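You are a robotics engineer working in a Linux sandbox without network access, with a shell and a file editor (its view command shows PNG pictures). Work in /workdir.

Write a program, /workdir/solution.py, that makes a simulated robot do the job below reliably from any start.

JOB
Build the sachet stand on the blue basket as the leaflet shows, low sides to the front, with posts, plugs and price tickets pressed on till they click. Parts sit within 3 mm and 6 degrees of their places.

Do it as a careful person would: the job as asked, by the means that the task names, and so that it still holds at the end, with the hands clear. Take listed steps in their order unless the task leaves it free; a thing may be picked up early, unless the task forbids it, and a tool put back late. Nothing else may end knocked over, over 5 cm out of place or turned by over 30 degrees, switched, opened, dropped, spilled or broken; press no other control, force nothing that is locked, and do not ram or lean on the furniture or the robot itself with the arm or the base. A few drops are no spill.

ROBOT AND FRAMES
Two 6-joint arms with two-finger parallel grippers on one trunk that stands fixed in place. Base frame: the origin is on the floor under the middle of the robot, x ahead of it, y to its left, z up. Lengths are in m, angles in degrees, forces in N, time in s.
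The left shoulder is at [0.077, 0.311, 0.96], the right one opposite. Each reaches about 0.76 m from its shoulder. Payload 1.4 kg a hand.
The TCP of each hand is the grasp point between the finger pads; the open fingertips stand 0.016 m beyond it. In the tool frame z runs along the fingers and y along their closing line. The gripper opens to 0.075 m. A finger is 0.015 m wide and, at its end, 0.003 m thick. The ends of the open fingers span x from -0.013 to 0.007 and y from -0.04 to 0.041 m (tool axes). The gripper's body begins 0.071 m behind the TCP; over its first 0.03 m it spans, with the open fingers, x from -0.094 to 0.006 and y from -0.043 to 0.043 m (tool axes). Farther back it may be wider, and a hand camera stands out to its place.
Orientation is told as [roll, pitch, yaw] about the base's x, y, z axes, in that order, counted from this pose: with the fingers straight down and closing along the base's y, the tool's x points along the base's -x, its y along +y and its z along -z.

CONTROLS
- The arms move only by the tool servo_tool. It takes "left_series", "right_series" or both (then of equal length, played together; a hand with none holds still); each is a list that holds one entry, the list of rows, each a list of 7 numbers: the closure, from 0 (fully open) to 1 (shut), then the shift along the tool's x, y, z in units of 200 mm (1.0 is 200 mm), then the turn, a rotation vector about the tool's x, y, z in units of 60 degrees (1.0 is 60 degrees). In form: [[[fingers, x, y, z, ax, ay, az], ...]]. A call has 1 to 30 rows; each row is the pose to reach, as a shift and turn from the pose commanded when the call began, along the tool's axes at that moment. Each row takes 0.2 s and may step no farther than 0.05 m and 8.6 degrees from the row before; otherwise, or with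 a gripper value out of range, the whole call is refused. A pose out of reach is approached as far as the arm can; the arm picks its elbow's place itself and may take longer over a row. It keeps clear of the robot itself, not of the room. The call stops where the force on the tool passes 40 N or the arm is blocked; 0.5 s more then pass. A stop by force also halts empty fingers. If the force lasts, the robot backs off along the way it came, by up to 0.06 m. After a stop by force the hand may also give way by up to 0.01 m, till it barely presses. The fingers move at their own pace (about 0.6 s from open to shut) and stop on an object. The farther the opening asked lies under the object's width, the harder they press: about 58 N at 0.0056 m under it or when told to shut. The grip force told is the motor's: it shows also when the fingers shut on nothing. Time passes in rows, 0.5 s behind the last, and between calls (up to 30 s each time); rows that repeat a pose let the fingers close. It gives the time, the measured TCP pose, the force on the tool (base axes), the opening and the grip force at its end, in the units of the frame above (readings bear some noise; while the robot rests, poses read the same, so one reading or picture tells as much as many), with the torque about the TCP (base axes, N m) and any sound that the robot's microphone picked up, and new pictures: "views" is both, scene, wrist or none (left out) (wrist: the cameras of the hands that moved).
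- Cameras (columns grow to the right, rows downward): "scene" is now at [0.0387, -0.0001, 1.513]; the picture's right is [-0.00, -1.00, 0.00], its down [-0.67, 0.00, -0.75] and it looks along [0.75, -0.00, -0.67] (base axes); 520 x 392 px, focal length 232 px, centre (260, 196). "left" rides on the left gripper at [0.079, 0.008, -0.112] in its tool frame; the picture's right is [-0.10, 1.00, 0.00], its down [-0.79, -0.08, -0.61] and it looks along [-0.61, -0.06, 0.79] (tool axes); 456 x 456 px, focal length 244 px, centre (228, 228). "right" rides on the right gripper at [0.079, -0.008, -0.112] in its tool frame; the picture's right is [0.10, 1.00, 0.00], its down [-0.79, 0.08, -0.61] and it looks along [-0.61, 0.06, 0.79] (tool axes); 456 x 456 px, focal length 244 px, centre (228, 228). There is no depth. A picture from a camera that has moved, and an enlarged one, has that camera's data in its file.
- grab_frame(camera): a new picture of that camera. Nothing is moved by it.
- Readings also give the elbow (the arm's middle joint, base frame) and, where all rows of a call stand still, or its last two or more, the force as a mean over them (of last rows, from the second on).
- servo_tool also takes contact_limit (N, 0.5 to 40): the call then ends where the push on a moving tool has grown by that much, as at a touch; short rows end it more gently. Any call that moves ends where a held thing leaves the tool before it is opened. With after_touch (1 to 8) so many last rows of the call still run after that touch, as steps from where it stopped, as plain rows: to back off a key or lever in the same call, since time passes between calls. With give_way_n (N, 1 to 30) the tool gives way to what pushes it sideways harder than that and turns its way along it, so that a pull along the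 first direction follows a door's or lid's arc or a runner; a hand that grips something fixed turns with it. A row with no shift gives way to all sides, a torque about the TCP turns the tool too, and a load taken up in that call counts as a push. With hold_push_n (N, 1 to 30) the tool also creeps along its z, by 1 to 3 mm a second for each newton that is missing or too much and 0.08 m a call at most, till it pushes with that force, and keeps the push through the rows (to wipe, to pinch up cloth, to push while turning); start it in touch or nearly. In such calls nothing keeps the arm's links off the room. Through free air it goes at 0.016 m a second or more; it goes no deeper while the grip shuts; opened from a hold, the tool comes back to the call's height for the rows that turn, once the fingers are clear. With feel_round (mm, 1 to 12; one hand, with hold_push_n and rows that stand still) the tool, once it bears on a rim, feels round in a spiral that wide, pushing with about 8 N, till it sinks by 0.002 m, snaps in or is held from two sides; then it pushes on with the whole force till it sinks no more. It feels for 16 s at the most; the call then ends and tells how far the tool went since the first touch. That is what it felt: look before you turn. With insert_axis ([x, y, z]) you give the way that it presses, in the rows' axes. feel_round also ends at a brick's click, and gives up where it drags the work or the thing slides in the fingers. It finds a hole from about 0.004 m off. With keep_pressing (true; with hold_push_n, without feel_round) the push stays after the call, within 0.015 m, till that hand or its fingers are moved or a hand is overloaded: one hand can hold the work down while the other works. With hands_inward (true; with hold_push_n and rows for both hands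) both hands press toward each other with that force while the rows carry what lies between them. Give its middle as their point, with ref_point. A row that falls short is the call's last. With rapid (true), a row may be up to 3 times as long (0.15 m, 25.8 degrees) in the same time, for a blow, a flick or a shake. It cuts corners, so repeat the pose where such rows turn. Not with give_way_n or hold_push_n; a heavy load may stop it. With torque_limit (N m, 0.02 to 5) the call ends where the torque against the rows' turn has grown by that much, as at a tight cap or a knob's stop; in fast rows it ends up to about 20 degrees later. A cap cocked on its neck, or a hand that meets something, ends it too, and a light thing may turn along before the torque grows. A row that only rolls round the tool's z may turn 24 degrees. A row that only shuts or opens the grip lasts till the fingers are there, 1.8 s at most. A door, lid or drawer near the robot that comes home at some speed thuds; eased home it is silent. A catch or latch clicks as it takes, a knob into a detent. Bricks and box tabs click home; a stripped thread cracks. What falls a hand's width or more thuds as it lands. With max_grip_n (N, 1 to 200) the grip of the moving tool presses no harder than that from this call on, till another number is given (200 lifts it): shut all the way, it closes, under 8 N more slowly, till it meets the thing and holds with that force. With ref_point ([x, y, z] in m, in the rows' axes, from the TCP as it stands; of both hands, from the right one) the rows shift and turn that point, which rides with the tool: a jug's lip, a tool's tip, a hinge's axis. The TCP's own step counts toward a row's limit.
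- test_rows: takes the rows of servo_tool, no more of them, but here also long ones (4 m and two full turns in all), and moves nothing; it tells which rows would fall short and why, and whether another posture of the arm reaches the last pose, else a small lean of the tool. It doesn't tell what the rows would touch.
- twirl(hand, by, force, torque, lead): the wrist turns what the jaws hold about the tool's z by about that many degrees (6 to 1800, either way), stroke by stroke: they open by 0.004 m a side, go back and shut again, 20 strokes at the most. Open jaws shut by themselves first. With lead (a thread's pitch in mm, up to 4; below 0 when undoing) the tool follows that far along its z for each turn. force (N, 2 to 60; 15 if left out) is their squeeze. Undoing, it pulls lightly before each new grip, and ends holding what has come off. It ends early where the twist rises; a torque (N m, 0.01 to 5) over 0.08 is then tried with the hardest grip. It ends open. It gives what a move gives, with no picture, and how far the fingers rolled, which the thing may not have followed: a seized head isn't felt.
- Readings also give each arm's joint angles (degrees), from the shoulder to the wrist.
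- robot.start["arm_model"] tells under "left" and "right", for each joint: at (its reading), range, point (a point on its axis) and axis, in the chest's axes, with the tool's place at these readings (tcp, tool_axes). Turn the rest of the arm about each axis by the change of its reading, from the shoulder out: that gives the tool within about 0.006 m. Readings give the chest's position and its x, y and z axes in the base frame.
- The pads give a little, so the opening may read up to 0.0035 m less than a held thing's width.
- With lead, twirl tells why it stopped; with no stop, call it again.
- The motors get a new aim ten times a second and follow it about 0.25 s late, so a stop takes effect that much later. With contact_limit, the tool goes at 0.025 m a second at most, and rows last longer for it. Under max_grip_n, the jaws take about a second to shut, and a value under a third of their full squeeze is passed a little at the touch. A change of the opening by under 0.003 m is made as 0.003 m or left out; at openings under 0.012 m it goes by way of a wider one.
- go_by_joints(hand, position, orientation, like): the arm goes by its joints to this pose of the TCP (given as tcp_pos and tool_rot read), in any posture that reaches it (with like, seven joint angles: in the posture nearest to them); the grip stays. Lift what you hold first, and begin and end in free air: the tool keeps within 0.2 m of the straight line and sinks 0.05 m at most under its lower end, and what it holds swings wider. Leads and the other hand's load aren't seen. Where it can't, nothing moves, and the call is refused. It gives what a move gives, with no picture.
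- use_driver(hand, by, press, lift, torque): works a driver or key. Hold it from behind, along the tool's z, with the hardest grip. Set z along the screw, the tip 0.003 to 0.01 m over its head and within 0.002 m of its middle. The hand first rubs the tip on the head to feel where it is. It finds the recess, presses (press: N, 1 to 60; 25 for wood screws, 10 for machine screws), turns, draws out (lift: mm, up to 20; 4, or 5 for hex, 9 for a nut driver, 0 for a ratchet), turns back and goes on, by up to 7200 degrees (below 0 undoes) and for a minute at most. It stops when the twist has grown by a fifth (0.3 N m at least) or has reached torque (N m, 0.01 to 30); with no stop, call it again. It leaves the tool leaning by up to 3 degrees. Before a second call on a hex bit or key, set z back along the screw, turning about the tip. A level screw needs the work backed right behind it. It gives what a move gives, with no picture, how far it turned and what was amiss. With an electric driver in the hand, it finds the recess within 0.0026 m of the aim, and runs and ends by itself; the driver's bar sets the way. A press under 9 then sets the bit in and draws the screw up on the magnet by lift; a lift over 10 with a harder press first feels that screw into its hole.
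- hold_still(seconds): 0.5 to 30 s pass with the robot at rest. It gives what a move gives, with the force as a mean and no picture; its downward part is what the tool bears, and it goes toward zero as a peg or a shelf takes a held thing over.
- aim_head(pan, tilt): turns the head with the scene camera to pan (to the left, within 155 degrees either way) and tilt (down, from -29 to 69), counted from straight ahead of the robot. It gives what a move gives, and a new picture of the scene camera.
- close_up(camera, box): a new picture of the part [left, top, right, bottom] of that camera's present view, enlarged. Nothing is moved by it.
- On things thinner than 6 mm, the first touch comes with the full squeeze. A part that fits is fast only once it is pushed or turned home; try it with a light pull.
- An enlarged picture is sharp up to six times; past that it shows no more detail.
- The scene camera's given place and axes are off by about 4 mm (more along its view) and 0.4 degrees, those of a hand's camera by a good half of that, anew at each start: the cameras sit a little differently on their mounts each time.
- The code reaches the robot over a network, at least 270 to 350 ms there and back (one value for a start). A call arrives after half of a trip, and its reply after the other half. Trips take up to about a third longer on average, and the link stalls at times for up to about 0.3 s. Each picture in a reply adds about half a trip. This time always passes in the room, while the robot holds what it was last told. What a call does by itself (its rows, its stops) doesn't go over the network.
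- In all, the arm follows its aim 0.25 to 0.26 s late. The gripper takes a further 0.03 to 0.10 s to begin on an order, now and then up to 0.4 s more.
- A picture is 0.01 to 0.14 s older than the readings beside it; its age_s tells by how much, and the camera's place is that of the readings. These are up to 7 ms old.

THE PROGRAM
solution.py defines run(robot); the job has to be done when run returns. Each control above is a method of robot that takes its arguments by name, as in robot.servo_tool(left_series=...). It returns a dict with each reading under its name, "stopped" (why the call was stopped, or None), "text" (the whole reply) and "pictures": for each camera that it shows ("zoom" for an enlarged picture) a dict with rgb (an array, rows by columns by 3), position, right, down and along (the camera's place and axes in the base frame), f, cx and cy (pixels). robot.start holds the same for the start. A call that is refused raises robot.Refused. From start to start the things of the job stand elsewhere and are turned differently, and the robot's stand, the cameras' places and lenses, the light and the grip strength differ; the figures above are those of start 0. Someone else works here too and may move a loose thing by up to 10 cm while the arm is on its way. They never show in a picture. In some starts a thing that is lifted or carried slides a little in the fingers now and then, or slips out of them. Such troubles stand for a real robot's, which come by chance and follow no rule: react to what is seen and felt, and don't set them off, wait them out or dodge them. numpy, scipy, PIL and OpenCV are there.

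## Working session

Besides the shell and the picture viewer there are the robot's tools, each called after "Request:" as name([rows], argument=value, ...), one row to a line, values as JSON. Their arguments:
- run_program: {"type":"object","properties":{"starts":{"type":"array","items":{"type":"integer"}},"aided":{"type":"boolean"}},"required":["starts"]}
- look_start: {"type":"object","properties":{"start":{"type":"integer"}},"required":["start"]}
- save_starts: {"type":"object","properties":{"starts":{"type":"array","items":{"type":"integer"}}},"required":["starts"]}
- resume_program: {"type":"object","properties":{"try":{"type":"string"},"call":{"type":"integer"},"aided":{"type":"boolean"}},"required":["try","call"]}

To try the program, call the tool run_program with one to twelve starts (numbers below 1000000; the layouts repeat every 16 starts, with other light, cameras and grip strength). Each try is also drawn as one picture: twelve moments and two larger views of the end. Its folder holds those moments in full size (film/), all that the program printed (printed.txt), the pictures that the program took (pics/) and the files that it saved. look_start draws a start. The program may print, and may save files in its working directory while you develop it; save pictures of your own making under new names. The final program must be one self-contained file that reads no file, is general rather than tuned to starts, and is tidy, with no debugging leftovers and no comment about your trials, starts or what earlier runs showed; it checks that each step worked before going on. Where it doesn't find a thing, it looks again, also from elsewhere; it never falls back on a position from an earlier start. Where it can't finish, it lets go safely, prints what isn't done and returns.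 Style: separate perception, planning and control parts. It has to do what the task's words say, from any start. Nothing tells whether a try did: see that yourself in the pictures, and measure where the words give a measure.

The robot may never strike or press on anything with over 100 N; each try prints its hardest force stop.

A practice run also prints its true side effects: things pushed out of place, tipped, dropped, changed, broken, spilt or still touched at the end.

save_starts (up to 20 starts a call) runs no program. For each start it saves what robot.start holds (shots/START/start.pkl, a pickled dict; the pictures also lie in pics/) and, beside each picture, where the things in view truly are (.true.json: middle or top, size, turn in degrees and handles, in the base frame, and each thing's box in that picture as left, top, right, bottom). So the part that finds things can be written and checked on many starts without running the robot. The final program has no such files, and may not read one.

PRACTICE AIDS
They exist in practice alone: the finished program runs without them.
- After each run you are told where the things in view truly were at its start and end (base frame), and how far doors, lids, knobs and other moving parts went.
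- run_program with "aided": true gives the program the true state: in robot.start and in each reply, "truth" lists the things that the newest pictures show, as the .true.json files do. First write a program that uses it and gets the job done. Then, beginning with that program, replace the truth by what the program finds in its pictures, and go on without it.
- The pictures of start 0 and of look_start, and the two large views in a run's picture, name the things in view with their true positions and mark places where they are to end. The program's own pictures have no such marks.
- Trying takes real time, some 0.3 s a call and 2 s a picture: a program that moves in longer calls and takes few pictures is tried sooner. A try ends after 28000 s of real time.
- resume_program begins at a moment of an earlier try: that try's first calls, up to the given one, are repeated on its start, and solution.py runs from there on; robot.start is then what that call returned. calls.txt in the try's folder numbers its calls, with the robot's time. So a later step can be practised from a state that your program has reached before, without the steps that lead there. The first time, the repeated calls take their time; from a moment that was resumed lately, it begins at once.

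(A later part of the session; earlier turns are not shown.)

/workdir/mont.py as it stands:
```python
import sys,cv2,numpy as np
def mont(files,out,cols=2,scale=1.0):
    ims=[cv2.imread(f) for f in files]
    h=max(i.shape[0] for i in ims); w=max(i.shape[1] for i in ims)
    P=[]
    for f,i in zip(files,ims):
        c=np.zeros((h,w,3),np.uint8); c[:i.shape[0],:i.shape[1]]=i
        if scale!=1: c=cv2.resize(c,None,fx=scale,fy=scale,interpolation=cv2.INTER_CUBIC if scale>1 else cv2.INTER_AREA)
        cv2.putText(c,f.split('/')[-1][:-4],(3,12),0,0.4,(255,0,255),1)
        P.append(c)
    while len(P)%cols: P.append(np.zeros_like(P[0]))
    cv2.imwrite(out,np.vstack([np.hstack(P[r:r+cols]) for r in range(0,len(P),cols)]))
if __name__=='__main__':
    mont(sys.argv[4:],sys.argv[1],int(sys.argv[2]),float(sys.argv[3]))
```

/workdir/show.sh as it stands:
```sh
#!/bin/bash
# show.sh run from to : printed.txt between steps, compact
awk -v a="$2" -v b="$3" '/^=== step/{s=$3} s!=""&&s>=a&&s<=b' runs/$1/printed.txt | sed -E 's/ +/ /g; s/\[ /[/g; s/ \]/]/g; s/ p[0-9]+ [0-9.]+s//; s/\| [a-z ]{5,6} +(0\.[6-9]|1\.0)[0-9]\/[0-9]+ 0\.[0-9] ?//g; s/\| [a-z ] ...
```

```bash
cd /workdir && cat src/25_eyes.py
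```

```text
def likely_places(view, thing, bodies, known):
    """Vacant places on the table at which a thing's colours fit the view, the best first."""
    grid = np.mgrid[0.34:0.96:0.01, -0.62:0.62:0.01].reshape(2, -1).T
    grid = np.c_[grid, np.full(len(grid), TABLE_Z + 12 * MM)]
    pixels = view.project(grid)[0]
    amount = view.lookup(COLOURS.index(thing.colour), pixels, 8) * view.shows(pixels)
    amount *= np.isinf(view.cast(pixels, known)[0])
    shifts = np.c_[np.mgrid[-48:49:4, -60:61:4].reshape(2, -1).T * MM, np.zeros(25 * 31)]
    yaws = range(-90, 90, 12) if thing.kind == "plug rack" else range(-50, 51, 10)
    found = []
    while amount.max() > 0.2 and len(found) < 10 * len(yaws):
        seed = grid[amount.argmax()]
        amount[np.linalg.norm(grid - seed, axis=1) < 0.07] = 0
        moves = view.project(seed + shifts)[0] - view.project(seed)[0]
        vacant = clearance(seed + shifts, known) > 10 * MM
        for yaw in yaws:
            thing.put(on_table(*seed[:2], yaw))
            outline = view.project(np.vstack([apply(body.world, body.corners) for body in bodies]))[0]
            (left, top), (right, bottom) = outline.min(0) - 6, outline.max(0) + 6
            window = np.mgrid[left:right:34j, top:bottom:22j].reshape(2, -1).T
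            colours = view.cast(window, bodies)[1]
            overlaps = [np.zeros(len(moves))]
            for colour in np.unique(colours[colours < WHITE]):
                seen = view.lookup(colour, window + moves[:, None], 1)
                shared = seen @ (colours == colour)
                overlaps.append(shared / (seen.sum(1) + np.sum(colours == colour) - shared))
            score = np.mean(overlaps, axis=0) * vacant
            found.append((score.max(), *(seed + shifts[score.argmax()])[:2], yaw))
    return [on_table(*place[1:]) for place in sorted(found, reverse=True)[:4]]


def white_balance(picture, camera, scene):
    """Gains that give the bare table in a picture its known colour."""
    view = View(picture, camera, 1.0)
    grid = np.mgrid[0.42:0.8:0.01, -0.5:0.5:0.01].reshape(2, -1).T
    pixels, depth = view.project(np.c_[grid, np.full(len(grid), TABLE_Z)])
    pixels = pixels[view.shows(pixels) & (depth > 0.05)]
    rgb = view.sample(pixels[None, np.isinf(view.cast(pixels, scene)[0])])[0]
    rgb = rgb[np.argsort(rgb.min(1))[int(0.45 * len(rgb)):int(0.9 * len(rgb))]]
    gain = TABLE_RGB / np.median(rgb, axis=0)
    return gain / np.sqrt(gain.mean())


def read_pose(reply, side):
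    rotation = Rotation.from_euler("xyz", reply[side + "_tool_rot"], degrees=True).as_matrix()
    return pose(rotation @ FINGERS_DOWN, reply[side + "_tcp_pos"])


class Hand(Frame):
    """Where a hand truly is: its joint angles, corrected by a Kalman filter that learns from pictures.

    The filter's state holds an offset and a slope for each joint, a small motion of the whole arm
    about the middle of the table and a small motion of the tool.
    """

    SIGMA = np.r_[np.full(6, 2.5 * DEG), np.full(6, 0.006), np.sqrt(np.diag(spread([15, 5, 4], [0.4, 0.8, 0.1]))),
                  np.sqrt(np.diag(spread(1.5, 0.2)))]
    WANDER = np.array([0.2, 0.25, 0.3, 0.4, 0.4, 0.4]) * DEG
    MIDDLE = np.array([0, 40, 80, 20, 0, 0]) * DEG
    PIVOT = on_table(0.6, 0, 0)

    def __init__(self, side, reply):
        super().__init__(side, palm())
        self.side = side
        mount = inv(read_pose(reply, side)) @ camera_pose(reply["pictures"][side])
        self.camera = Frame("camera", camera_case(), mount, self)
        self.fingers = [Frame("finger", finger(k), parent=self) for k in both(1)]
        self.links = [Frame("link", solids) for solids in arm_links()]
        self.bodies = [self, self.camera, *self.fingers, *self.links]
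        self.grip = Frame("grip", parent=self)
        self.gain = np.ones(3)
        self.q = self.seen_at = inverse(side, read_pose(reply, side))
        self.width = reply[side + "_grip_width"]
        self.covariance = np.diag(self.SIGMA ** 2)
        self._believe(np.zeros(24))
        self.learn(spread(9, 3.5))

    def pose_at(self, q):
        return self.base @ forward(self.side, q + self._errors(q)) @ self.tool

    def links_at(self, q):
        return [self.base @ T for T in chain(self.side, q + self._errors(q))[1:4]]

    def joints_for(self, T):
        """The joint angles at which the hand truly has this pose."""
        true = inverse(self.side, inv(self.base) @ T @ inv(self.tool))
        return true - self._errors(true - self._errors(true))

    def moved(self, q, width):
        self.q, self.width, self.local = q, width, self.pose_at(q)
        for link, T in zip(self.links, self.links_at(q)):
            link.local = T
        for jaw, k in zip(self.fingers, both(1)):
            jaw.local = pose(None, (0, k * width / 2, 0))

    @contextlib.contextmanager
    def imagined(self):
        """Lets a plan move the hand in thought."""
        q, width = self.q, self.width
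        yield
        self.moved(q, width)

    def doubt(self):
        """Covariance of the present pose; it grows with the way gone since the last look."""
        way = np.linalg.norm(self.q - self.seen_at) / (40 * DEG)
        self.covariance[:6, :6] += np.diag(self.WANDER ** 2) * np.clip(way, 0.1, 1.0)
        self.seen_at = self.q
        return self._effect() @ self.covariance @ self._effect().T

    def learn(self, left_over):
        """Takes in the pose to which a fit has moved this frame, with its covariance."""
        seen, effect = self.local, self._effect()
        before = effect @ self.covariance @ effect.T
        gain = self.covariance @ effect.T @ np.linalg.inv(before)
        for _ in range(3):
            self._believe(self.state + gain @ to_vector(inv(self.pose_at(self.q)) @ seen))
        self.covariance -= gain @ (before - left_over) @ gain.T

    def _believe(self, state):
        self.state, self.tool = state, from_vector(state[18:])
        self.base = self.PIVOT @ from_vector(state[12:18]) @ inv(self.PIVOT)
        self.moved(self.q, self.width)

    def _errors(self, q):
        return self.state[:6] + self.state[6:12] * (q - self.MIDDLE)

    def _effect(self):
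        """Motion of the hand along and about its own axes per unit of the state."""
        J, T = jacobian(self.side, self.q + self._errors(self.q)), inv(self.PIVOT) @ self.pose_at(self.q)
        back = T[:3, :3].T
        whole = np.block([[back, back @ np.cross(np.eye(3), T[:3, 3]).T], [0 * back, back]])
        return np.c_[J, J * (self.q - self.MIDDLE), whole, np.eye(6)]


class Eyes:
    """Takes the pictures and keeps the bench and the hands in agreement with them."""

    HEAD_AIMS = ((-5, 52), (-22, 55), (12, 49))
    SETTLING = spread([1.0, 1.0, 0.05], [0.03, 0.03, 0.5])

    def __init__(self, robot, bench, hands):
        self.robot, self.bench, self.hands = robot, bench, hands
        self.head = Frame("head")
        self.camera = Frame("scene camera", parent=self.head)
        self.camera_doubt = spread([4, 4, 7], 0.5)
        self.whole, self.gain = None, None
        self.missing = set(bench.loose())
        self.unsure = False

    def arms(self):
        return [body for hand in self.hands for body in hand.bodies]

    def known(self):
        return [thing for thing in self.bench.things if thing.root not in self.missing]

    def scene(self):
        return self.known() + self.arms()

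    def aim(self, pan, tilt):
        self.whole = self.robot.aim_head(pan=pan, tilt=tilt)["pictures"]["scene"]
        self.head.local = camera_pose(self.whole)
        self.gain = white_balance(self.whole, self.camera, self.arms())

    def scene_view(self, point, zoom):
        picture = self._close_up("scene", View(self.whole, self.camera, 1.0), point, zoom)
        self.head.local = camera_pose(picture)
        return View(picture, self.camera, self.gain)

    def hand_view(self, hand, whole=None, point=None, zoom=None):
        if whole is None:
            picture = self.robot.grab_frame(camera=hand.side)["pictures"][hand.side]
        else:
            picture = self._close_up(hand.side, whole, point, zoom)
        return View(picture, hand.camera, hand.gain)

    def still(self, hand, point, span):
        """A hand's close view of `span` metres round a point, which stays valid when the hand moves on."""
        whole = self.hand_view(hand)
        self.look(hand, [whole])
        view = self.hand_view(hand, whole, point, max(whole.size[0] / whole.f * whole.project(point)[1] / span, 1))
        view.camera = Frame("camera", local=hand.camera.world)
        return view

    def _close_up(self, camera, whole, point, zoom):
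        half = whole.size / zoom / 2
        centre = np.clip(whole.project(np.asarray(point))[0], half, whole.size - half)
        window = np.round(np.r_[centre - half, centre + half]).astype(int).tolist()
        return self.robot.close_up(camera=camera, box=window)["pictures"]["zoom"]

    def survey(self):
        """Finds the baskets and racks with the head's camera, turning the head for those that it misses."""
        self.missing, self.unsure = set(self.bench.loose()), False
        sought = [thing for thing in self.bench.bases if thing in self.missing]
        for pan, tilt in self.HEAD_AIMS:
            self.aim(pan, tilt)
            overview, views = self.scene_view((0.62, 0.009 * pan, TABLE_Z), 410 / self.whole["f"]), []
            for anew, thing in itertools.product((False, True), sought):
                if thing in self.missing and self._find(thing, overview, views, anew):
                    self.missing.remove(thing)
            found = [thing for thing in sought if thing not in self.missing]
            loose = {thing: spread([5, 5, 0], [0, 0, 2]) for thing in found}
            Fit(views, self.known(), self.scene(), {self.camera: self.camera_doubt, **loose}).run(False)
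            self.camera_doubt = spread(0.3, 0.03)
            for thing in found:
                thing.doubt = self.SETTLING
            if found == sought:
                break
        if (pan, tilt) != self.HEAD_AIMS[0]:
            self.aim(*self.HEAD_AIMS[0])

    def _find(self, thing, overview, views, anew):
        """Looks for a thing where it was last seen or, `anew`, wherever its colours show."""
        bodies, was = self.bench.group(thing), thing.world
        places = [was] if overview.share_shown(thing) and was[2, 3] else []
        best = (0.0, was)
        for place in (likely_places(overview, thing, bodies, self.scene()) if anew else []) + places:
            thing.put(place)
            if not any(view.share_shown(thing) == 1 for view in views):
                views.append(self.scene_view(place[:3, 3], 4))
            view = max(views, key=lambda v: v.share_shown(thing))
            fit = Fit([view], bodies, bodies + self.scene(), {thing: spread([6, 6, 4], [0.3, 0.3, 6])}).run()
            best = max(best, (fit.support()[0], thing.world), key=lambda sighting: sighting[0])
            if best[0] > 0.75:
                break
        if best[0] < (0.5 if anew else 0.75):
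            thing.put(was)
            hidden = bool(places) and not anew and fit.support()[1] < 60 and not fit.misses()
            return hidden
        eye, seen = self.camera.world[:3, 3], best[1][:3, 3]
        thing.put(on_table(*(eye + (seen - eye) * (eye[2] - TABLE_Z) / (eye[2] - seen[2]))[:2], yaw_of(best[1])))
        return True

    def sightings(self, part):
        """Places at which a lost part may lie, the likeliest first, each with a close view from the head."""
        scene, spots = [body for body in self.scene() if body is not part], []
        for y in (-0.36, 0, 0.36):
            spots += Patches(self.scene_view((0.58, y, TABLE_Z), 3.3), part, scene).spots(2.5 * part.ball[1])
        places = [apply(part.source.world, part.ball[0])]
        for _, place in sorted(spots, key=lambda spot: (0.1 + np.hypot(*(spot[1] - part.world[:3, 3])[:2])) / spot[0]):
            if np.linalg.norm(places - place, axis=1).min() > 25 * MM:
                places.append(place)
        return [(place, self.scene_view(place, 6)) for place in places[:4] if place[2] > TABLE_Z]

    def recognise(self, part, views, place):
        """Whether the views show a lost part at its source or near a place. If so, it is put there."""
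        scene, was = [thing for thing in self.known() if thing is not part], (part.parent, part.local)
        part.parent, part.local = part.source.parent, part.source.local
        if not Fit(views, [part], scene + [part], {part: spread([2, 2, 1], 2)}).run().confirms(0.8):
            part.attach(None)
            if not fit_fallen(part, views, scene, place).confirms(0.68):
                part.parent, part.local = was
                return False
        part.doubt = spread(1.5, 2.5)
        self.missing.discard(part)
        return True

    def meet(self, hand):
        """First look through a hand's camera: its colours, its mount and the hand's true pose."""
        picture = self.robot.grab_frame(camera=hand.side)["pictures"][hand.side]
        hand.gain = white_balance(picture, hand.camera, self.scene())
        view = View(picture, hand.camera, hand.gain)
        doubt = hand.doubt()
        for _ in range(3):
            fit = Fit([view], self.known(), self.scene(), {hand: doubt}).run()
            if fit.support()[0] > 0.65:
                loose = {hand: doubt, hand.camera: spread([2, 2, 3], 0.25)}
                fit = Fit([view], self.known() + hand.fingers, self.scene(), loose).run(False).run(False)
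                hand.learn(fit.covariance(hand) + spread(1, 0.2))
                return True
        return False

    def look(self, hand, views, wanted=(), slack=None, search=True):
        """Fits a hand, the loose things in view and the frames in `slack`; `wanted` things have to show.

        Where the hand's picture leaves a doubt about them, the head's camera is asked too.
        """
        shown = [thing for thing in self.known() if any(view.share_shown(thing) for view in views)]
        roots = [thing for thing in self.bench.loose() if any(body.root is thing for body in shown)]
        loose = {one: one.doubt() for one in self.hands if one is hand or any(thing.root is one for thing in wanted)}
        loose |= {thing: thing.doubt + self.SETTLING for thing in roots} | (slack or {})
        fit = Fit(views, shown, self.scene(), loose).run(search)
        if fit.support()[0] < 0.72 or any(fit.doubts(thing) for thing in wanted):
            if search and wanted and len(views) == 1:
                fit.undo()
                return self.look(hand, [*views, self.scene_view(wanted[-1].world[:3, 3], 4.5)], wanted, slack)
            bystanders = set(roots) - {thing.root for thing in wanted}
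            fit = fit.or_wider({frame: doubt * (1 if frame in bystanders else 12) for frame, doubt in loose.items()})
        strays = [thing for thing in roots if fit.misses(*self.bench.group(thing))]
        self.unsure |= bool(strays)
        lost = [thing for thing in wanted if fit.misses(thing) or thing.root in strays]
        if lost:
            fit.undo()
            raise Trouble(f"the {lost[0].name} is not where it was")
        hand.learn(fit.covariance(hand))
        for thing in roots:
            thing.doubt = fit.covariance(thing)
        return fit
```

```bash
cd /workdir && cat exp/t62.py exp/t65.py; ./py exp/t62.py 024_start64 15
```

```text
from off import *
steps=list(S.leaflet_steps())
R=Run(sys.argv[1]); n=int(sys.argv[2]); b=R.builder('step%d'%n); kind,colour,bearer,at=steps[n]
part=min([t for t in b.bench.things if (t.kind,t.colour)==(kind,colour) and not t.rides_on(b.bench.stand)],key=lambda p:p.world[1,3])
B=b.bench.baskets[bearer]; seat=B.world@S.shift_mm(*at); K=S.KINDS[kind]
print([(t.name,np.round(t.world[:2,3],3).tolist(),round(S.yaw_of(t.world))) for t in b.bench.loose()])
others=[t for t in b.bench.things if t is not part]
for h in b.hands:
    sw=S.Sweep(h,K.opening*S.MM,others)
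    for c,g in S.grasps(kind):
        a,Sa=S.best_turn(S.Sweep(h,K.opening*S.MM,others,shunned=b.bench.stand),part.world,g,K,np.inf); p,Sp=S.best_turn(sw,seat,g,K,np.inf)
        if a<np.inf or p<np.inf: print(h.side,'tilt %.0f take %.1f put %.1f'%(180-S.lean_of(g),a,p),h.joints_for(seat@Sp@g)/S.DEG,'room %.2f %.2f'%(sw.hand_room(part.world@Sa@g),sw.hand_room(seat@Sp@g)))
plan=S.plan_move(part,seat,b.hands,b.bench.things,b.bench.stand); print(plan.cost)
print([(round(c,1),np.round((T-B.root.world)[:2,3]*1e3).tolist()) for c,T in S.free_places(B.root,b.bench.things)])
sl=S.plan_help(part,B,S.shift_mm(*at),b.hands,b.bench,plan.cost); print(sl.cost, sl.goal is not None and (sl.goal-B.root.world)[:2,3]*1e3)
from off import *
steps=list(S.leaflet_steps())
O=lib(*sorted(glob.glob('/workdir/bak/src_023/*.py')))
R=Run(sys.argv[1]); out=[]
for n in (0,1,4,6,7,8,11,13,15,17):
    b=R.builder('step%d'%n); kind,colour,bearer,at=steps[n]
    part=min([t for t in b.bench.things if (t.kind,t.colour)==(kind,colour) and not t.rides_on(b.bench.stand)],key=lambda p:p.world[1,3])
    B=b.bench.baskets[bearer]; seat=B.world@S.shift_mm(*at); r=[]
    for M in (O,S):
        p=M.plan_move(part,seat,b.hands,b.bench.things,b.bench.stand)
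        if not p.hand: r.append(('none',0)); continue
        T=seat@p.seat_turn@p.grasp; sw=S.Sweep(p.hand,p.kind.opening*S.MM,[t for t in b.bench.things if t is not part]); e=p.hand.joints_for(T)[2]/S.DEG
        r.append(('%s c%.0f t%.0f e%.0f/%.0f r%.1f/%.1f'%(p.hand.side[0],p.cost,180-S.lean_of(p.grasp),p.hand.joints_for(part.world@p.source_turn@p.grasp)[2]/S.DEG,e,sw.room(part.world@p.source_turn@p.grasp),sw.room(T)),e))
    if r[0][1]<43 or p.cost>12:
        s=''
        if p.cost>12:
            sl=S.plan_help(part,B,S.shift_mm(*at),b.hands,b.bench,p.cost); s='slide %s'%(sl.handle and (sl.handle.parent.name,np.round((sl.goal-sl.handle.parent.world)[:2,3]*1e3).tolist(),round(sl.cost)),)
        print(sys.argv[1][9:],n,r[0][0],'->',r[1][0],s,flush=True)
[('blue basket', [0.637, -0.049], -8), ('header rack', [0.764, -0.042], 0), ('post rack', [0.509, 0.246], 3), ('ticket rack', [0.492, -0.046], -6), ('divider rack', [0.521, -0.254], -4), ('plug rack', [0.476, -0.396], -85)]
left tilt 68 take inf put 0.9 [-37.55  50.26  53.29   8.79 -27.85 -14.95] room 0.40 1.25
left tilt 72 take inf put 1.6 [-37.93  48.03  60.83  -0.82 -29.01 -13.06] room -0.48 0.85
right tilt 40 take 8.4 put inf [27.37 63.85 13.45 67.75 22.33 28.93] room 1.22 2.33
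right tilt 44 take 6.7 put inf [28.01 64.06 13.45 63.93 24.57 28.06] room 1.33 2.33
right tilt 48 take 5.8 put inf [28.64 64.4  13.45 59.89 26.79 26.99] room 1.40 2.33
right tilt 52 take 3.6 put inf [29.26 64.88 13.45 55.6  28.95 25.7 ] room 1.59 2.33
right tilt 56 take 0.7 put inf [29.87 53.99 37.19 38.86 31.05 24.19] room 1.95 2.33
right tilt 60 take 0.3 put 1.5 [30.47 48.74 49.71 27.54 33.06 22.44] room 2.24 1.99
right tilt 64 take 1.0 put 0.9 [31.03 45.38 58.75 17.63 34.94 20.44] room 1.30 1.71
right tilt 68 take 7.9 put 0.8 [31.57 43.08 66.06  8.22 36.69 18.17] room 0.36 1.25
right tilt 72 take inf put 1.9 [32.07 41.58 72.19 -1.   38.26 15.65] room -0.55 0.85
4.160584220168992
[(np.float64(3.6), [-15.0, 0.0]), (np.float64(3.6), [15.0, 0.0]), (np.float64(3.8), [0.0, -20.0]), (np.float64(3.8), [0.0, 20.0]), (np.float64(4.0), [-15.0, -20.0]), (np.float64(4.0), [-15.0, 20.0]), (np.float64(4.0), [15.0, -20.0]), (np.float64(4.0), [15.0, 20.0]), (np.float64(4.2), [-30.0, 0.0]), (np.float64(4.4), [-30.0, -20.0]), (np.float64(4.4), [-30.0, 20.0]), (np.float64(4.6), [0.0, -40.0]), (np.float64(4.6), [0.0, 40.0]), (np.float64(4.7), [-15.0, -40.0]), (np.float64(4.7), [-15.0, 40.0]), (np.float64(4.7), [15.0, -40.0]), (np.float64(4.7), [15.0, 40.0]), (np.float64(5.0), [-45.0, -20.0]), (np.float64(5.0), [-30.0, -40.0]), (np.float64(5.0), [-30.0, 40.0]), (np.float64(5.4), [0.0, 60.0]), (np.float64(5.5), [-15.0, 60.0]), (np.float64(5.5), [15.0, 60.0]), (np.float64(5.7), [-30.0, 60.0]), (np.float64(6.2), [0.0, 80.0]), (np.float64(6.3), [-15.0, 80.0]), (np.float64(6.3), [15.0, 80.0]), (np.float64(6.4), [-30.0, 80.0]), (np.float64(7.0), [0.0, 100.0]), (np.float64(7.0), [-15.0, 100.0]), (np.float64(7.0), [15.0, 100.0]), (np.float64(7.8), [0.0, 120.0]), (np.float64(7.8), [-15.0, 120.0]),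 (np.float64(7.8), [15.0, 120.0]), (np.float64(8.6), [0.0, 140.0]), (np.float64(8.6), [-15.0, 140.0]), (np.float64(8.6), [15.0, 140.0]), (np.float64(9.4), [0.0, 160.0]), (np.float64(9.4), [15.0, 160.0])]
inf False
```

```bash
cd /workdir && ./show.sh 024_start50 7 7; 
```

```text
=== step 7 red ticket call 289 time 665.7 cpu 65
 hold right red ticket tilt 44 hd 0 [-6 0 34] w 38 q [45 45 96 0 25 28]
 fit070 c295 0.86/497 | right [0.8 -0.2 0.6][0 -0.1 -0.2] 
 settle 2 [0.5 0.2 -1.2] [0.1 -0.4 0]
 fit071 c299 0.82/494 | right [0.5 0.3 0.1][0 0 -0.1] 
 settle 2 [-0.3 -0.1 -1] [0 0.1 -0.1]
 width 0.0371
 fit072 c303 0.81/484 | right [0.1 0.1 0.1][0 0 0.1] | grip [-0.6 0.2 0.3][-0.1 1 0] 0.88/57
 fit073 c309 0.89/970 | right [0.1 -0.7 -0.1][0.1 0 0] | grip [1.2 0 -1.5][0.8 -1.9 0.5] 0.88/215
 fit074 c311 0.93/196 | right [-0.1 1 -1.3][-0.2 0 -0.2] | grip [0.2 -0.1 -0.7][-0.1 3.9 0.1] 0.76/38
 seen c311 [-5.3 1.1 44.4] [3.8 -0.1 0.5] F 
 fit075 c315 0.87/540 | right [0 -0.8 0.7][0.1 0.2 0.1] | grip [-4.4 -0.3 6.4][-0.4 1.3 -0.5] 0.71/114
 seen c315 [5.7 -0.7 21.7] [1.9 0.1 0.8] F 
 settle 2 [0.4 -0.5 -0.4] [0.2 0 -0.2]
 settle c317 [0.1 -0.7 17.1] [0 0.2 0] F [4.0 2.6 -1.3]
 shift c318 [-0.4 -0.2 14] [-0.1 0.2 -0.2] F [0.8 0.7 2.9]
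 shift c319 [0.8 0.5 12.5] [-0.6 0 -0.3] F [1.5 0.9 3.8]
 shift c320 [1.2 0.9 12.5] [-0.7 -0.1 -0.2] F [1.9 0.8 2.4]
 bear 6 c321 [3.1 1.1 12.6] [-1.2 -0.1 -0.3] F [1.1 1.1 7.4]
 fit076 c326 0.86/548 | right [0.1 1.1 -0.7][-0.1 0.1 -0.1] | grip [-0.3 -0.1 0.4][-0.3 0.2 -0.2] 0.71/117
 seen c326 [-0.3 1.2 22.2] [-0.1 0.1 0.4] F 
 settle 3 [0.1 -0.1 -0.5] [-0.1 -0.1 0.2]
 settle c329 [-1.1 0 17] [-0.1 -0.2 -0.1] F [5.0 3.5 -0.6]
 shift c330 [-2.1 -0.2 12.6] [-0.1 -0.3 0] F [-1.5 -1.4 1.6]
 shift c331 [-1.6 -0.2 12.6] [-0.2 -0.3 -0.1] F [-1.0 0.3 4.0]
 shift c332 [2 1.2 12.7] [-1.2 -0.7 -0.3] F [0.4 0.5 4.6]
 bear 6 c333 [2.6 1.4 12.7] [-1.4 -0.6 0] F [-1.8 -0.2 7.6]
 fit077 c338 0.85/551 | right [0 0.2 0.1][0 0 0] | grip [0 0 0][-0.3 0 -0.2] 0.71/115
 seen c338 [-0.5 -0.2 20.8] [-0.3 0.1 0.4] F 
 settle 3 [0.1 0.3 -0.8] [-0.2 0.1 0.1]
 settle c341 [0.7 0.5 16.7] [0.1 -0.2 0.1] F [-4.5 -2.3 -1.4]
 shift c342 [1 0.4 12.4] [0 -0.3 0.1] F [1.2 1.8 1.0]
 shift c343 [2.8 1.4 12.6] [-0.6 -0.6 0.1] F [0.3 1.6 4.9]
 shift c344 [4.1 2 10.6] [-1 -0.8 0] F [0.3 0.0 2.2]
 bear 6 c345 [2.4 2.3 2.1] [-0.4 -0.6 0.4] F [-0.1 0.0 5.1]
 fit078 c346 0.80/240 | right [-0.7 -1.3 0.3][0.2 -0.1 0.1] | blue b 0.86/201 1.4 | green 0.90/10 1.5 | grip [0.1 0 0.1][0 0 0] 0.38/29
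 seen c346 [3.8 -0.4 2.4] [-0.5 -0.6 0.6] F 
 width 0.0371
 fingers c347 [3.8 -0.4 2.4] [-0.5 -0.6 0.6] F [0.7 -0.4 4.4]
the red ticket went down beside its place; looking again
 fit079 c353 0.90/272 | blue b 0.90/272 1.5
 fit080 c354 1.00/130 
 fit081 c354 1.00/2 
 fit082 c355 1.00/243 | post r 1.00/243 1.2
 fit083 c355 0.89/126 | ticket 0.89/126 1.0
 fit084 c356 0.96/193 
 fit085 c356 0.87/94 | plug r 0.87/94 1.1
 fit086 c356 0.95/1966 | scene camera [0 -0.1 -0.2][0 0 0] 
 survey: missing []
=== step 7 red ticket call 356 time 819.8 cpu 77
 fit087 c359 0.85/195 | right [0.1 0.1 0.3][0 0 0.1] | grip [0.1 0.1 0.1][-0.1 -0.4 -0.1] 0.31/32
 fit088 c360 0.90/385 | right [0.1 -0.2 0.5][0 0 0] | grip [0.1 0.1 0.1][-0.1 -0.4 -0.1] 0.31/32
 fit089 c360 0.92/385 | right [0.3 -0.6 0.4][-0.1 -0.1 0.1] | grip [2.8 0.4 -3][-1.1 -5.9 -0.7] 0.43/35
 fit090 c360 0.92/384 | right [0.3 -0.6 0.4][-0.1 -0.1 0.1] | grip [2.7 0.4 -2.8][-1.1 -5.8 -0.8] 0.41/34
 seen c360 [0.4 -2.1 42.1] [-0.2 0.2 0.1] F 
 seen c360 [0.4 -2.1 42.1] [-0.2 0.2 0.1] F 
 fit091 c364 0.85/537 | right [0.2 -0.1 0.2][0 0 -0.1] | grip [-0.2 -0.1 -0.1][0 0.3 0] 0.69/114
 fit092 c364 0.87/564 | right [0.3 -0.2 0.2][0 0 -0.1] | grip [-0.3 0 -1][0.3 3.5 0.2] 0.78/143
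 fit093 c364 0.87/564 | right [0.3 -0.2 0.2][0 0 -0.1] | grip [-0.3 0 -1][0.3 3.5 0.1] 0.78/143
 seen c364 [-0.1 0.2 22.5] [0.1 -0.2 -0.3] F 
 settle 2 [0.2 -0.4 -1] [0.3 0.2 0.2]
 settle c366 [-0.3 -0.5 16.4] [0.2 0.1 -0.3] F [0.2 -0.4 0.9]
 shift c367 [-0.2 -0.5 12.7] [0.1 0 -0.4] F [-1.2 0.3 2.4]
 shift c368 [2 0.2 12.5] [-0.6 -0.2 -0.5] F [1.2 2.1 4.4]
 shift c369 [4 -0.2 12.4] [-1.1 -0.1 -0.6] F [-2.5 -0.5 5.0]
 bear 6 c370 [4 0.6 12.7] [-1.2 -0.2 -0.4] F [-1.3 -0.3 7.5]
 fit094 c375 0.82/552 | right [0.7 1.4 -0.1][-0.1 0 -0.1] | grip [0 0 0][-0.1 0.1 -0.1] 0.70/114
 seen c375 [-0.7 1.3 19.2] [-0.3 0 0.3] F 
 settle 6 [0.6 0 1.4] [0 0.2 -0.1]
 settle c381 [-0.8 0 18.8] [0.2 0.1 0] F [-0.2 -0.1 -1.1]
 shift c382 [-1.1 -1 13.2] [0.1 0.2 -0.1] F [1.6 0.8 1.1]
 shift c383 [0.3 0 12.1] [-0.2 0 0] F [0.2 0.2 3.6]
 shift c384 [1.9 0.3 12.1] [-0.7 0 -0.3] F [1.4 2.3 4.4]
 bear 6 c385 [2.2 0.9 12.2] [-0.9 -0.2 -0.2] F [0.5 1.4 7.9]
 fit095 c390 0.84/537 | right [-0.3 -0.1 -0.2][0 0 0] | grip [0 0 0][0.1 0.1 0.1] 0.69/114
 fit096 c390 0.83/575 | right [-0.7 -0.2 -0.4][0 0.2 0.1] | grip [-0.1 1.3 -0.8][0.2 3.1 0.1] 0.69/152
 fit097 c390 0.86/564 | right [-0.7 -0.2 -0.4][0 0.2 0] | grip [-0.1 0.1 -0.9][0.5 3.1 0.3] 0.77/142
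 seen c390 [1 -0.3 23.2] [-0.4 0.1 -0.4] F 
 settle 2 [-0.5 0 -0.5] [-0.2 0 0.2]
 settle c392 [0.2 0.1 17] [0 -0.3 0] F [-3.5 -1.8 1.4]
 shift c393 [0.4 0.2 12.6] [-0.2 -0.4 -0.1] F [0.5 0.7 3.3]
 shift c394 [2.2 1.2 12.5] [-0.7 -0.8 0] F [2.4 0.9 2.1]
 shift c395 [2.2 1.2 12.4] [-0.7 -0.8 0] F [-0.5 0.5 4.2]
 bear 6 c396 [2.9 2 12.8] [-1 -0.7 0.2] F [-0.1 1.9 9.3]
 fit098 c401 0.85/538 | right [-0.2 -0.7 0.3][0.1 0 0.1] | grip [0 0 0][-0.1 0 0] 0.69/114
 fit099 c401 0.84/572 | right [-0.7 -0.8 0.1][0 0.2 0.1] | grip [-0.1 1.4 -0.8][0.6 3 0.4] 0.69/148
 fit100 c401 0.86/565 | right [-0.7 -0.7 0.1][0 0.2 0.1] | grip [-0.1 0.1 -0.9][0.2 3.1 0.1] 0.77/142
 seen c401 [0.9 0.3 23.1] [-0.3 -0.2 -0.1] F 
 settle 2 [-0.4 -0.4 -0.5] [-0.1 0 0.1]
 settle c403 [-1.2 0.9 17] [0 -0.2 0] F [0.1 -0.3 0.6]
 shift c404 [-0.3 1.4 12.4] [-0.3 -0.4 0.1] F [0.0 -0.9 1.5]
 shift c405 [0.5 1.8 12.4] [-0.7 -0.4 -0.1] F [1.8 1.2 4.4]
 shift c406 [2.4 2.8 12.7] [-1.2 -0.7 -0.2] F [1.9 0.8 3.4]
 bear 6 c407 [3.2 2.8 12.6] [-1.5 -0.6 0.1] F [1.5 1.8 8.1]
 fit101 c412 0.84/541 | right [0 0.4 -0.4][0 0 0] | grip [0 0 0][0 0 -0.1] 0.70/114
 seen c412 [-0.8 1.4 21.1] [-0.3 0 0.4] F 
 settle 2 [-0.8 -0.1 -0.8] [-0.2 -0.2 0]
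 settle c414 [-0.5 -1.2 16.7] [-0.2 -0.1 0.2] F [0.0 1.5 1.8]
 shift c415 [0.8 -0.7 12.5] [-0.7 -0.4 0.2] F [0.3 0.7 1.9]
 shift c416 [0.8 -0.7 12.3] [-0.7 -0.4 0.1] F [-1.1 0.1 3.1]
 shift c417 [2.2 0.1 12.5] [-1 -0.6 0.1] F [-1.1 1.6 1.9]
 bear 6 c418 [2.4 1.5 12.7] [-1.1 -0.8 0.3] F [-0.5 0.8 7.4]
 fit102 c423 0.83/542 | right [-0.2 -0.8 0.3][0.1 0 0] | grip [0 0 0][-0.1 0 0] 0.69/114
 fit103 c423 0.84/543 | right [-0.6 -1 0][0 0.2 0] | grip [0 0 0][-0.2 0 -0.1] 0.69/114
 fit104 c423 0.82/553 | right [-0.6 -1 0][0 0.2 0] | grip [0 1.6 0][1.4 0 0.9] 0.60/124
 seen c423 [1.1 0.5 20.3] [-0.1 -0.1 0] F 
 settle 3 [0.4 0.6 1.3] [-0.1 0 0.2]
 settle c426 [-1.9 0.7 18.8] [0 -0.2 -0.1] F [-3.4 -2.6 -1.1]
 shift c427 [-2.7 0.2 11.1] [-0.1 -0.2 -0.1] F [0.9 -0.3 1.2]
 shift c428 [-4 -1 4.8] [0.1 -0.1 -0.1] F [1.6 0.1 1.1]
 shift c429 [-4.7 -1.5 -1.3] [0.2 0 -0.1] F [0.0 -0.3 1.9]
 fit105 c430 0.76/286 | right [-0.4 0.3 0][-0.1 -0.1 0.2] | header 0.67/3 1.1 | grip [0.2 0 0.1][0 0.1 0] 0.48/21
 seen c430 [-4.8 -1.6 -1.2] [0.2 -0.2 0.2] F 
 width 0.0371
 fingers c431 [-4.8 -1.6 -1.2] [0.2 -0.2 0.2] F [0.7 0.7 1.0]
the red ticket went down beside its place; looking again
 fit106 c437 0.92/266 | blue b 0.92/266 1.4
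 fit107 c438 1.00/132 | green 1.00/132 1.3
 fit108 c438 0.67/3 | header 0.67/3 2.7
 fit109 c439 1.00/243 | post r 1.00/243 1.3
 fit110 c439 0.89/126 
 fit111 c440 0.96/193 
 fit112 c440 0.89/94 
 fit113 c440 0.96/1953 | scene camera [0 0.2 0.2][0 0 0] | header 0.50/2 0.4 
 survey: missing []
=== step 7 red ticket call 440 time 999.3 cpu 102
 fit114 c443 0.76/198 | right [0.3 0.4 0.4][0.1 -0.1 0] | blue b 0.84/161 1.1 | grip [0.1 0.1 0][-0.2 -0.4 0] 0.31/32
 fit115 c444 0.85/376 | right [0.9 0.1 0.1][0.1 0 -0.1] | grip [0.1 0.1 0][-0.2 -0.4 0] 0.31/32
 fit116 c444 0.86/387 | right [0.7 -0.5 -0.3][-0.2 0.1 -0.2] | grip [4 0.5 -5.8][-1.3 -1.5 -0.6] 0.47/40
 fit117 c444 0.86/385 | right [0.7 -0.5 -0.3][-0.2 0.1 -0.2] | grip [4.1 0.5 -6][-1.6 -0.8 -0.7] 0.53/38
 seen c444 [-1 -1.2 41.2] [-0.3 0.3 0.1] F 
 seen c444 [-1 -1.2 41.2] [-0.3 0.3 0.1] F 
 fit118 c448 0.88/545 | right [0.2 0.3 -0.2][0 0.1 0] | grip [-0.1 0 -1.2][0.1 3.3 -0.2] 0.78/143
 seen c448 [-2 1.1 27.2] [2.8 -0.1 0.3] F 
 settle 1 [0.2 -0.5 0] [-0.3 0.4 -0.2]
 settle c449 [-0.4 -0.4 17.4] [0.4 -0.1 0.3] F [5.2 3.0 1.0]
 shift c450 [-0.5 -0.2 12.6] [0.2 0 0.3] F [0.2 -0.3 1.7]
 shift c451 [1.3 1 10.2] [-0.2 -0.3 0.3] F [0.2 -0.2 3.0]
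 shift c452 [2.1 1.4 8.5] [-0.4 -0.3 0.4] F [1.0 -0.1 1.5]
 shift c453 [3.3 1.8 6.1] [-0.8 -0.6 0.3] F [0.2 0.2 3.6]
 shift c454 [5.1 2.1 6.2] [-1.6 -0.6 0.3] F [1.3 0.7 5.7]
 fit119 c455 0.79/292 | right [0.3 -0.3 -0.1][-0.1 0.1 0.1] | blue b 0.84/251 1.1 | grip [0.3 0 0.2][0 0.1 0] 0.33/30
 seen c455 [3 0.7 5.7] [-1.4 -0.8 1] F 
 bear 4 c456 [3.6 1 5.8] [-1.7 -0.9 1] F [2.2 0.6 6.6]
 bear 7 c457 [3.4 1.5 5.9] [-1.6 -1 1.3] F [1.6 1.8 9.0]
 bear 10 c458 [3.6 1.7 5.8] [-1.7 -1 1.4] F [1.1 0.5 11.6]
 bear 13 c459 [2.8 1.4 4.9] [-1.4 -0.9 1.4] F [-0.5 0.0 13.5]
 bear 15 c460 [3 1.6 4.7] [-1.5 -0.8 1.4] F [-1.1 0.4 16.9]
 bear 17 c461 [2 0.9 3.2] [-1.2 -0.6 1.5] F [-0.2 -0.8 18.0]
 bear 19 c462 [2.2 1 2.8] [-1.2 -0.6 1.5] F [-0.5 0.6 19.5]
 bear 21 c463 [2.2 1.2 2.3] [-1.1 -0.4 1.5] F [0.5 0.1 21.6]
 bear 23 c464 [2 0.6 -0.9] [-1 -0.3 1.5] F [2.9 3.3 24.2]
 bear 0 c465 [3.7 -1.3 4.7] [-1.7 -0.1 1] F [-5.8 -3.0 1.8]
 fingers c467 [4 -1.1 5.4] [-1.8 -0.1 1] F [0.6 1.0 0.4]
 shift c468 [0 0 0] [0 0 0] F [-0.2 -0.3 -2.5]
 fit120 c471 0.87/571 | right [0.2 0.9 -1.1][-0.3 0 -0.2] | blue b 0.87/550 1.0 | red ti 1.00/70 1.9
 seen c471 [0.7 0.1 1.8] [-3.4 -0.1 0.3] F 
 settle 4 [-0.2 0 -1.1] [0 0 0]
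 settle c475 [0.7 0.1 1.8] [-3.4 -0.1 0.3] F [0.8 1.3 -0.9]
 fingers c476 [0.7 0.1 1.8] [-3.4 -0.1 0.3] F [-1.1 -0.1 -2.8]
 bear 4 c478 [0.7 0.1 1.8] [-3.4 -0.1 0.3] F [-1.3 0.0 4.9]
 bear 7 c479 [0.7 0.1 1.8] [-3.4 -0.1 0.3] F [-3.5 -3.0 8.0]
 bear 10 c480 [0.7 0.1 1.8] [-3.4 -0.1 0.3] F [-2.6 -2.3 11.1]
 !! call 481 ['heard: snap']
 bear 13 c481 [0.7 0.1 1.8] [-3.4 -0.1 0.3] F [-2.2 -2.0 12.8]
 bear 0 c482 [0.7 0.1 1.8] [-3.4 -0.1 0.3] F [-2.4 -3.0 0.9]
 shift c483 [0.7 0.1 1.8] [-3.4 -0.1 0.3] F [0.7 -0.1 -2.0]
```

```bash
cd /workdir && ./py mont.py /tmp/m.png 1 0.8 runs/024_start50/fit073.jpg runs/024_start50/fit075.jpg; cat src/20_perception.py
```

```text
# ======================================================================================
# Perception: the models' edges are matched with the edges in the pictures.
# ======================================================================================

COLOURS = ("blue", "red", "green", "yellow", "wood", "dark", "white", "plain")
BLUE, RED, GREEN, YELLOW, WOOD, DARK, WHITE, PLAIN = range(8)
TABLE_RGB = np.array([150.0, 137.0, 108.0])


def ramp(value, low, high):
    return np.clip((value - low) / (high - low), 0, 1)


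def colour_fits(rgb):
    """How well white-balanced colours fit each of COLOURS, from 0 to 1, along a new first axis."""
    total = rgb.sum(-1)
    r, g, b = np.moveaxis(rgb, -1, 0) / (total + 20)
    brightest = rgb.max(-1)
    blue = ramp(b - r, 0.10, 0.25)
    red = ramp(r - g, 0.22, 0.38)
    green = ramp(g - np.maximum(r, b), 0.08, 0.20)
    warm = ramp(r - g, 0.03, 0.07) * (1 - red)
    wood = ramp(r - b, 0.17, 0.25) * warm * ramp(brightest, 30, 45)
    yellow = ramp(g - b, 0.27, 0.35) * warm * ramp(brightest, 55, 85)
    grey = 1 - np.maximum.reduce([blue, red, green, ramp(r - b, 0.24, 0.36) * warm])
    dark = ramp(brightest, 75, 45) * grey
    white = ramp(r - b, 0.24, 0.15) * ramp(brightest, 50, 75) * grey
    plain = ramp(brightest, 35, 55) * grey
    return np.array([blue, red, green, yellow, wood, dark, white, plain], np.float32)


def camera_pose(picture):
    axes = np.column_stack([picture["right"], picture["down"], picture["along"]])
    return pose(Rotation.from_matrix(axes).as_matrix(), picture["position"])


def passing(eye, rays, centre, radius):
    """Indices of the rays that pass through a ball."""
    offset = centre - eye
    clear = offset @ offset - radius ** 2
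    return np.flatnonzero(rays @ offset > (np.sqrt(clear) if clear > 0 else -np.inf))


class View:
    """A picture and the frame of the camera that took it."""

    def __init__(self, picture, camera, gain):
        self.rgb = (np.asarray(picture["rgb"]) * gain).astype(np.float32)
        self.camera, self.f = camera, picture["f"]
        self.centre = np.array([picture["cx"], picture["cy"]]) - 0.5
        self.size = np.array(self.rgb.shape[1::-1])
        self._maps = {}

    def project(self, points):
        local = apply(inv(self.camera.world), points)
        depth = local[..., 2]
        return self.centre + self.f * local[..., :2] / np.maximum(depth, 1e-3)[..., None], depth

    def rays(self, pixels):
        local = np.c_[(pixels - self.centre) / self.f, np.ones(len(pixels))]
        return unit(local) @ self.camera.world[:3, :3].T

    def shows(self, pixels, border=0):
        return np.all((pixels >= border) & (pixels <= self.size - 1 - border), axis=-1)

    def share_shown(self, body):
        pixels, depth = self.project(apply(body.world, body.skin[::3]))
        return np.mean(self.shows(pixels) & (depth > 0.02))

    def sample(self, pixels):
        return cv2.remap(self.rgb, pixels.astype(np.float32), None, cv2.INTER_CUBIC, borderMode=cv2.BORDER_REPLICATE)

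    def lookup(self, colours, pixels, blur):
        """Blurred fit of the given colours at the given pixels."""
        if 0 not in self._maps:
            self._maps[0] = colour_fits(cv2.GaussianBlur(self.rgb, (0, 0), 0.6))
        if blur not in self._maps:
            self._maps[blur] = np.array([cv2.GaussianBlur(m, (0, 0), blur) for m in self._maps[0]])
        at = np.clip(pixels + 0.5, 0, self.size - 1).astype(np.int32)
        return self._maps[blur][colours, at[..., 1], at[..., 0]]

    def cast(self, pixels, scene, shrink=0.0):
        """What the models put at these pixels: range, colour, normal and whether it is traced."""
        rays, eye = self.rays(pixels), self.camera.world[:3, 3]
        reach, colours = np.full(len(rays), np.inf), np.full(len(rays), PLAIN)
        normals, traced = np.zeros_like(rays), np.ones(len(rays), bool)
        for body in scene:
            T = body.world
            start, local = (eye - T[:3, 3]) @ T[:3, :3], rays @ T[:3, :3]
            if not len(passing(start, local, *body.ball)):
                continue
            for solid in body.solids:
                near = passing(start, local, *solid.ball)
                if len(near):
                    found, normal = solid.hit(start, local[near], shrink)
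                    closer = found < reach[near]
                    near = near[closer]
                    reach[near], normals[near] = found[closer], normal[closer] @ T[:3, :3].T
                    colours[near], traced[near] = COLOURS.index(solid.colour), solid.traced
        return reach, colours, normals, traced


class Edges:
    """The edge points of one body that a view should show, with what lies on their two sides."""

    def __init__(self, view, body, scene, spacing=6.0):
        self.view, self.body = view, body
        T, eye = body.world, view.camera.world[:3, 3]
        start = apply(inv(T), eye)
        points, tangents = _joined([
            s.outline(start, spacing * np.linalg.norm(s.ball[0] - start) / view.f) for s in body.solids if s.traced])
        pixels, depth = view.project(apply(T, points))
        keep = np.flatnonzero(view.shows(pixels, 4) & (depth > 0.025))
        reach = view.cast(pixels[keep], scene, 0.05 * MM)[0]
        keep = keep[reach > np.linalg.norm(points[keep] - start, axis=1)]
        points, pixels = points[keep], pixels[keep]
        along = unit(view.project(apply(T, points + 1e-5 * tangents[keep]))[0] - pixels)
        across = along[:, ::-1] * [1, -1]
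        probes = pixels + np.array([-2.2, -0.15, 0.15, 2.2])[:, None, None] * across
        reach, colours, normals, traced = (
            a.reshape(4, len(pixels), *a.shape[1:]) for a in view.cast(probes.reshape(-1, 2), scene))
        rise = normals[2, :, 2] - normals[1, :, 2]
        clean = (colours[0] == colours[1]) & (colours[2] == colours[3])
        clean &= ~((colours == DARK) & ~traced).any(0)
        shaded = (np.abs(rise) > 0.6) & (normals[1:3, :, 2].max(0) > 0.6) & traced.all(0) & (colours[1] != DARK)
        shaded &= (np.abs(normals[0, :, 2] - normals[1, :, 2]) + np.abs(normals[3, :, 2] - normals[2, :, 2])) < 0.2
        keep = clean & ((colours[1] != colours[2]) | shaded)
        self.points, self.pixels, self.across = points[keep], pixels[keep], across[keep]
        self.sides, self.solid_sides, self.rise = colours[1:3, keep], traced[1:3, keep], np.sign(rise[keep])
        self.shaded = self.sides[0] == self.sides[1]

    def __len__(self):
        return len(self.points)

    def motion(self, frames):
        """Pixel motion (n, 2, 6 per frame) as each frame moves along and about its own axes."""
        camera = self.view.camera
        points = apply(self.body.world, self.points)
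        x, y, z = apply(inv(camera.world), points).T
        one, zero = np.ones_like(x), np.zeros_like(x)
        lens = np.array([[one, zero, -x / z], [zero, one, -y / z]]) * self.view.f / z
        lens = lens.transpose(2, 0, 1) @ camera.world[:3, :3].T
        blocks = []
        for frame in frames:
            T = frame.world
            shift = (self.body.rides_on(frame) - camera.rides_on(frame)) * lens @ T[:3, :3]
            blocks += [shift, np.cross(apply(inv(T), points)[:, None], shift)]
        return np.concatenate(blocks, axis=2)

    def candidates(self, span, count=5):
        """Offsets across each edge point at which the picture has a fitting edge, and their merit."""
        steps = np.arange(-np.ceil(span) - 5, np.ceil(span) + 5.1, 0.5)
        line = self.pixels[:, None] + steps[:, None] * self.across[:, None]
        along = self.across[:, None, ::-1] * [1, -1]
        profile = sum(self.view.sample(line + k * along) for k in (-1, 0, 1)) / 3
        profile = cv2.GaussianBlur(np.maximum(profile, 0), (7, 1), 1.1)
        slope = np.gradient(profile, axis=1) * 2
        strength = np.linalg.norm(slope, axis=2)
        merit = self._colouring(colour_fits(profile))
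        merit[self.shaded] *= 0.6 * (slope[self.shaded].sum(2) * self.rise[self.shaded, None] > 0)
        peak = (strength > np.roll(strength, 1, axis=1)) & (strength >= np.roll(strength, -1, axis=1))
        merit *= peak * ramp(strength, 2.0, 9.0) * (np.abs(steps) <= span + 1)
        merit *= strength / (cv2.dilate(strength, np.ones((1, 11), np.uint8)) + 1e-6)
        best = np.clip(np.argsort(-merit, axis=1)[:, :count], 1, len(steps) - 2)
        before, at, after = (np.take_along_axis(strength, best + k, 1) for k in (-1, 0, 1))
        fine = np.clip(0.25 * (after - before) / np.maximum(2 * at - before - after, 1e-6), -0.25, 0.25)
        return steps[best] + fine, np.take_along_axis(merit, best, 1)

    def _colouring(self, fits):
        """How well the colours 2 to 4 pixels before and behind each step suit the edge."""
        rows, key = np.arange(len(self)), self.sides.min(0)
        first, second = (np.maximum(fits[colours, rows], fits[PLAIN] * ~solid[:, None])
                         for colours, solid in zip(self.sides, self.solid_sides))
        keyed = fits[key, rows] * np.where(key == self.sides[0], 1, -1)[:, None]

        def beside(values, side):
            return np.max([np.roll(values, side * k, axis=1) for k in (4, 6, 8)], axis=0)

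        sides = beside(first, 1) * beside(second, -1)
        step = ramp(beside(keyed, 1) + beside(-keyed, -1), 0.15, 0.7)
        coloured = ~self.shaded & (key < WHITE) & (self.sides.max(0) != WOOD)
        return np.where(coloured[:, None], step * (0.3 + 0.7 * sides), sides)


class Fit:
    """Moves frames so that the bodies' edges lie on those in the views.

    `loose` maps each frame that may move to the covariance of its present pose. Afterwards
    `covariance` holds what is left of it, and `support` tells how well a body was seen.
    """

    def __init__(self, views, bodies, scene, loose):
        self.views, self.bodies, self.scene = views, bodies, scene
        self.frames = list(loose)
        self.anchors = [frame.local.copy() for frame in self.frames]
        self.prior = np.zeros((6 * len(loose),) * 2)
        for k, covariance in enumerate(loose.values()):
            self.prior[6 * k:6 * k + 6, 6 * k:6 * k + 6] = covariance
        self.posterior = self.prior
        self.matches = []

    def run(self, search=True):
        if search:
            self.search()
        for span in (9.0, 4.0, 2.5):
            self.refine(span)
        return self

    def covariance(self, frame):
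        k = 6 * self.frames.index(frame)
        return self.posterior[k:k + 6, k:k + 6]

    def support(self, *bodies):
        """The share of the bodies' expected edge points that were found, and how many were expected."""
        found = np.concatenate([[]] + [hits[~e.shaded] for e, hits in self.matches if not bodies or e.body in bodies])
        return found.sum() / max(len(found), 1), len(found)

    def confirms(self, least):
        share, expected = self.support()
        return share > least and expected > 40

    def doubts(self, *bodies):
        share, expected = self.support(*bodies)
        return (0.72 - share) * expected > 3

    def misses(self, *bodies):
        """Whether the views speak against the bodies being where they are thought to be."""
        share, expected = self.support(*bodies)
        return (0.58 - share) * expected > 12

    def or_wider(self, loose):
        """Fits again with more freedom; the better fit is kept and returned."""
        found = [frame.local for frame in self.frames]
        self.undo()
        wider = Fit(self.views, self.bodies, self.scene, loose).run().run()
        if wider.support()[0] > self.support()[0] + 0.02:
            return wider
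        for frame, local in zip(self.frames, found):
            frame.local = local
        return self

    def undo(self):
        for frame, anchor in zip(self.frames, self.anchors):
            frame.local = anchor.copy()

    def _edges(self, spacing):
        found = [Edges(view, body, self.scene, spacing)
                 for view in self.views for body in self.bodies if view.share_shown(body)]
        return [edges for edges in found if len(edges)]

    def _offset(self):
        return np.concatenate([to_vector(inv(a) @ f.local) for a, f in zip(self.anchors, self.frames)])

    def _move(self, change):
        for frame, v in zip(self.frames, change.reshape(-1, 6)):
            frame.local = frame.local @ from_vector(v)

    def search(self, trials=900):
        """Coarse alignment: random poses are scored by the colours on both sides of the edges."""
        random = np.random.default_rng(0)
        groups = [(e, np.flatnonzero((e.sides[0] != e.sides[1]) & (e.sides.min(0) < WHITE))) for e in self._edges(8.0)]
        thin = 1 + sum(len(rows) for _, rows in groups) // 300
        groups = [(e, rows[::thin], e.motion(self.frames)[rows[::thin]]) for e, rows in groups if len(rows)]
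        if not groups:
            return
        root = np.linalg.cholesky(self.prior)
        motion = np.concatenate([m for _, _, m in groups]).reshape(-1, len(root)) @ root
        _, gains, modes = np.linalg.svd(motion / np.sqrt(len(motion) / 2), full_matrices=False)
        gains, modes = gains[gains > 1.5], modes[gains > 1.5] @ root.T
        if not len(gains):
            return
        cloud = random.normal(size=(3 * trials, len(gains))) * random.uniform(0.3, 1.5, (3 * trials, 1))
        for blur in (8, 4, 4, 2, 2)[0 if gains[0] > 12 else 2:]:
            score, count = 0.0, 0
            for edges, rows, moves in groups:
                at = edges.pixels[rows] + (cloud @ (moves @ modes.T).reshape(-1, len(gains)).T).reshape(-1, len(rows), 2)
                key = edges.sides[:, rows].min(0)
                out = edges.across[rows] * np.where(key == edges.sides[0, rows], blur, -blur)[:, None]
                score = score + (edges.view.lookup(key, at - out, blur) - edges.view.lookup(key, at + out, blur)).sum(1)
                count += len(rows)
            best = cloud[np.argsort(0.002 * (cloud ** 2).sum(1) - score / count)[:trials // 30]]
            jitter = random.normal(size=(trials, len(gains))) * np.minimum(0.45 * blur / gains, 0.5)
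            cloud = np.vstack([best, np.repeat(best, 30, axis=0) + jitter])
        self._move(best[0] @ modes)

    def refine(self, span):
        """Robust least squares on the edges found within `span` pixels."""
        groups = self._edges(6.0)
        self.matches = []
        if not groups:
            return
        offsets, merit = (np.vstack(column) for column in zip(*(e.candidates(span) for e in groups)))
        J = np.vstack([np.einsum("ni,nij->nj", e.across, e.motion(self.frames)) for e in groups])
        floor = np.concatenate([
            np.hypot(0.45, 0.12 * MM * e.view.f / e.view.project(apply(e.body.world, e.points))[1]) for e in groups])
        stiffness, offset = np.linalg.inv(self.prior), self._offset()
        change = np.zeros(len(offset))
        for width in np.geomspace(span / 2, 0.3, 12):
            sigma = np.hypot(width, floor)
            miss = (offsets - (J @ change)[:, None]) / sigma[:, None]
            belief = merit * np.exp(-0.5 * miss ** 2)
            total = belief.sum(1)
            weight = total / (total + 0.15) / (2 * sigma) ** 2
            wanted = (belief * offsets).sum(1) / (total + 1e-12)
            information = J.T @ (weight[:, None] * J) + stiffness
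            change = np.linalg.solve(information, J.T @ (weight * wanted) - stiffness @ offset)
        self._move(change)
        self.posterior = np.linalg.inv(information)
        hits = ((np.abs(miss) < 2.2) & (merit > 0.08)).any(1)
        self.matches = list(zip(groups, np.split(hits, np.cumsum([len(e) for e in groups])[:-1])))
```

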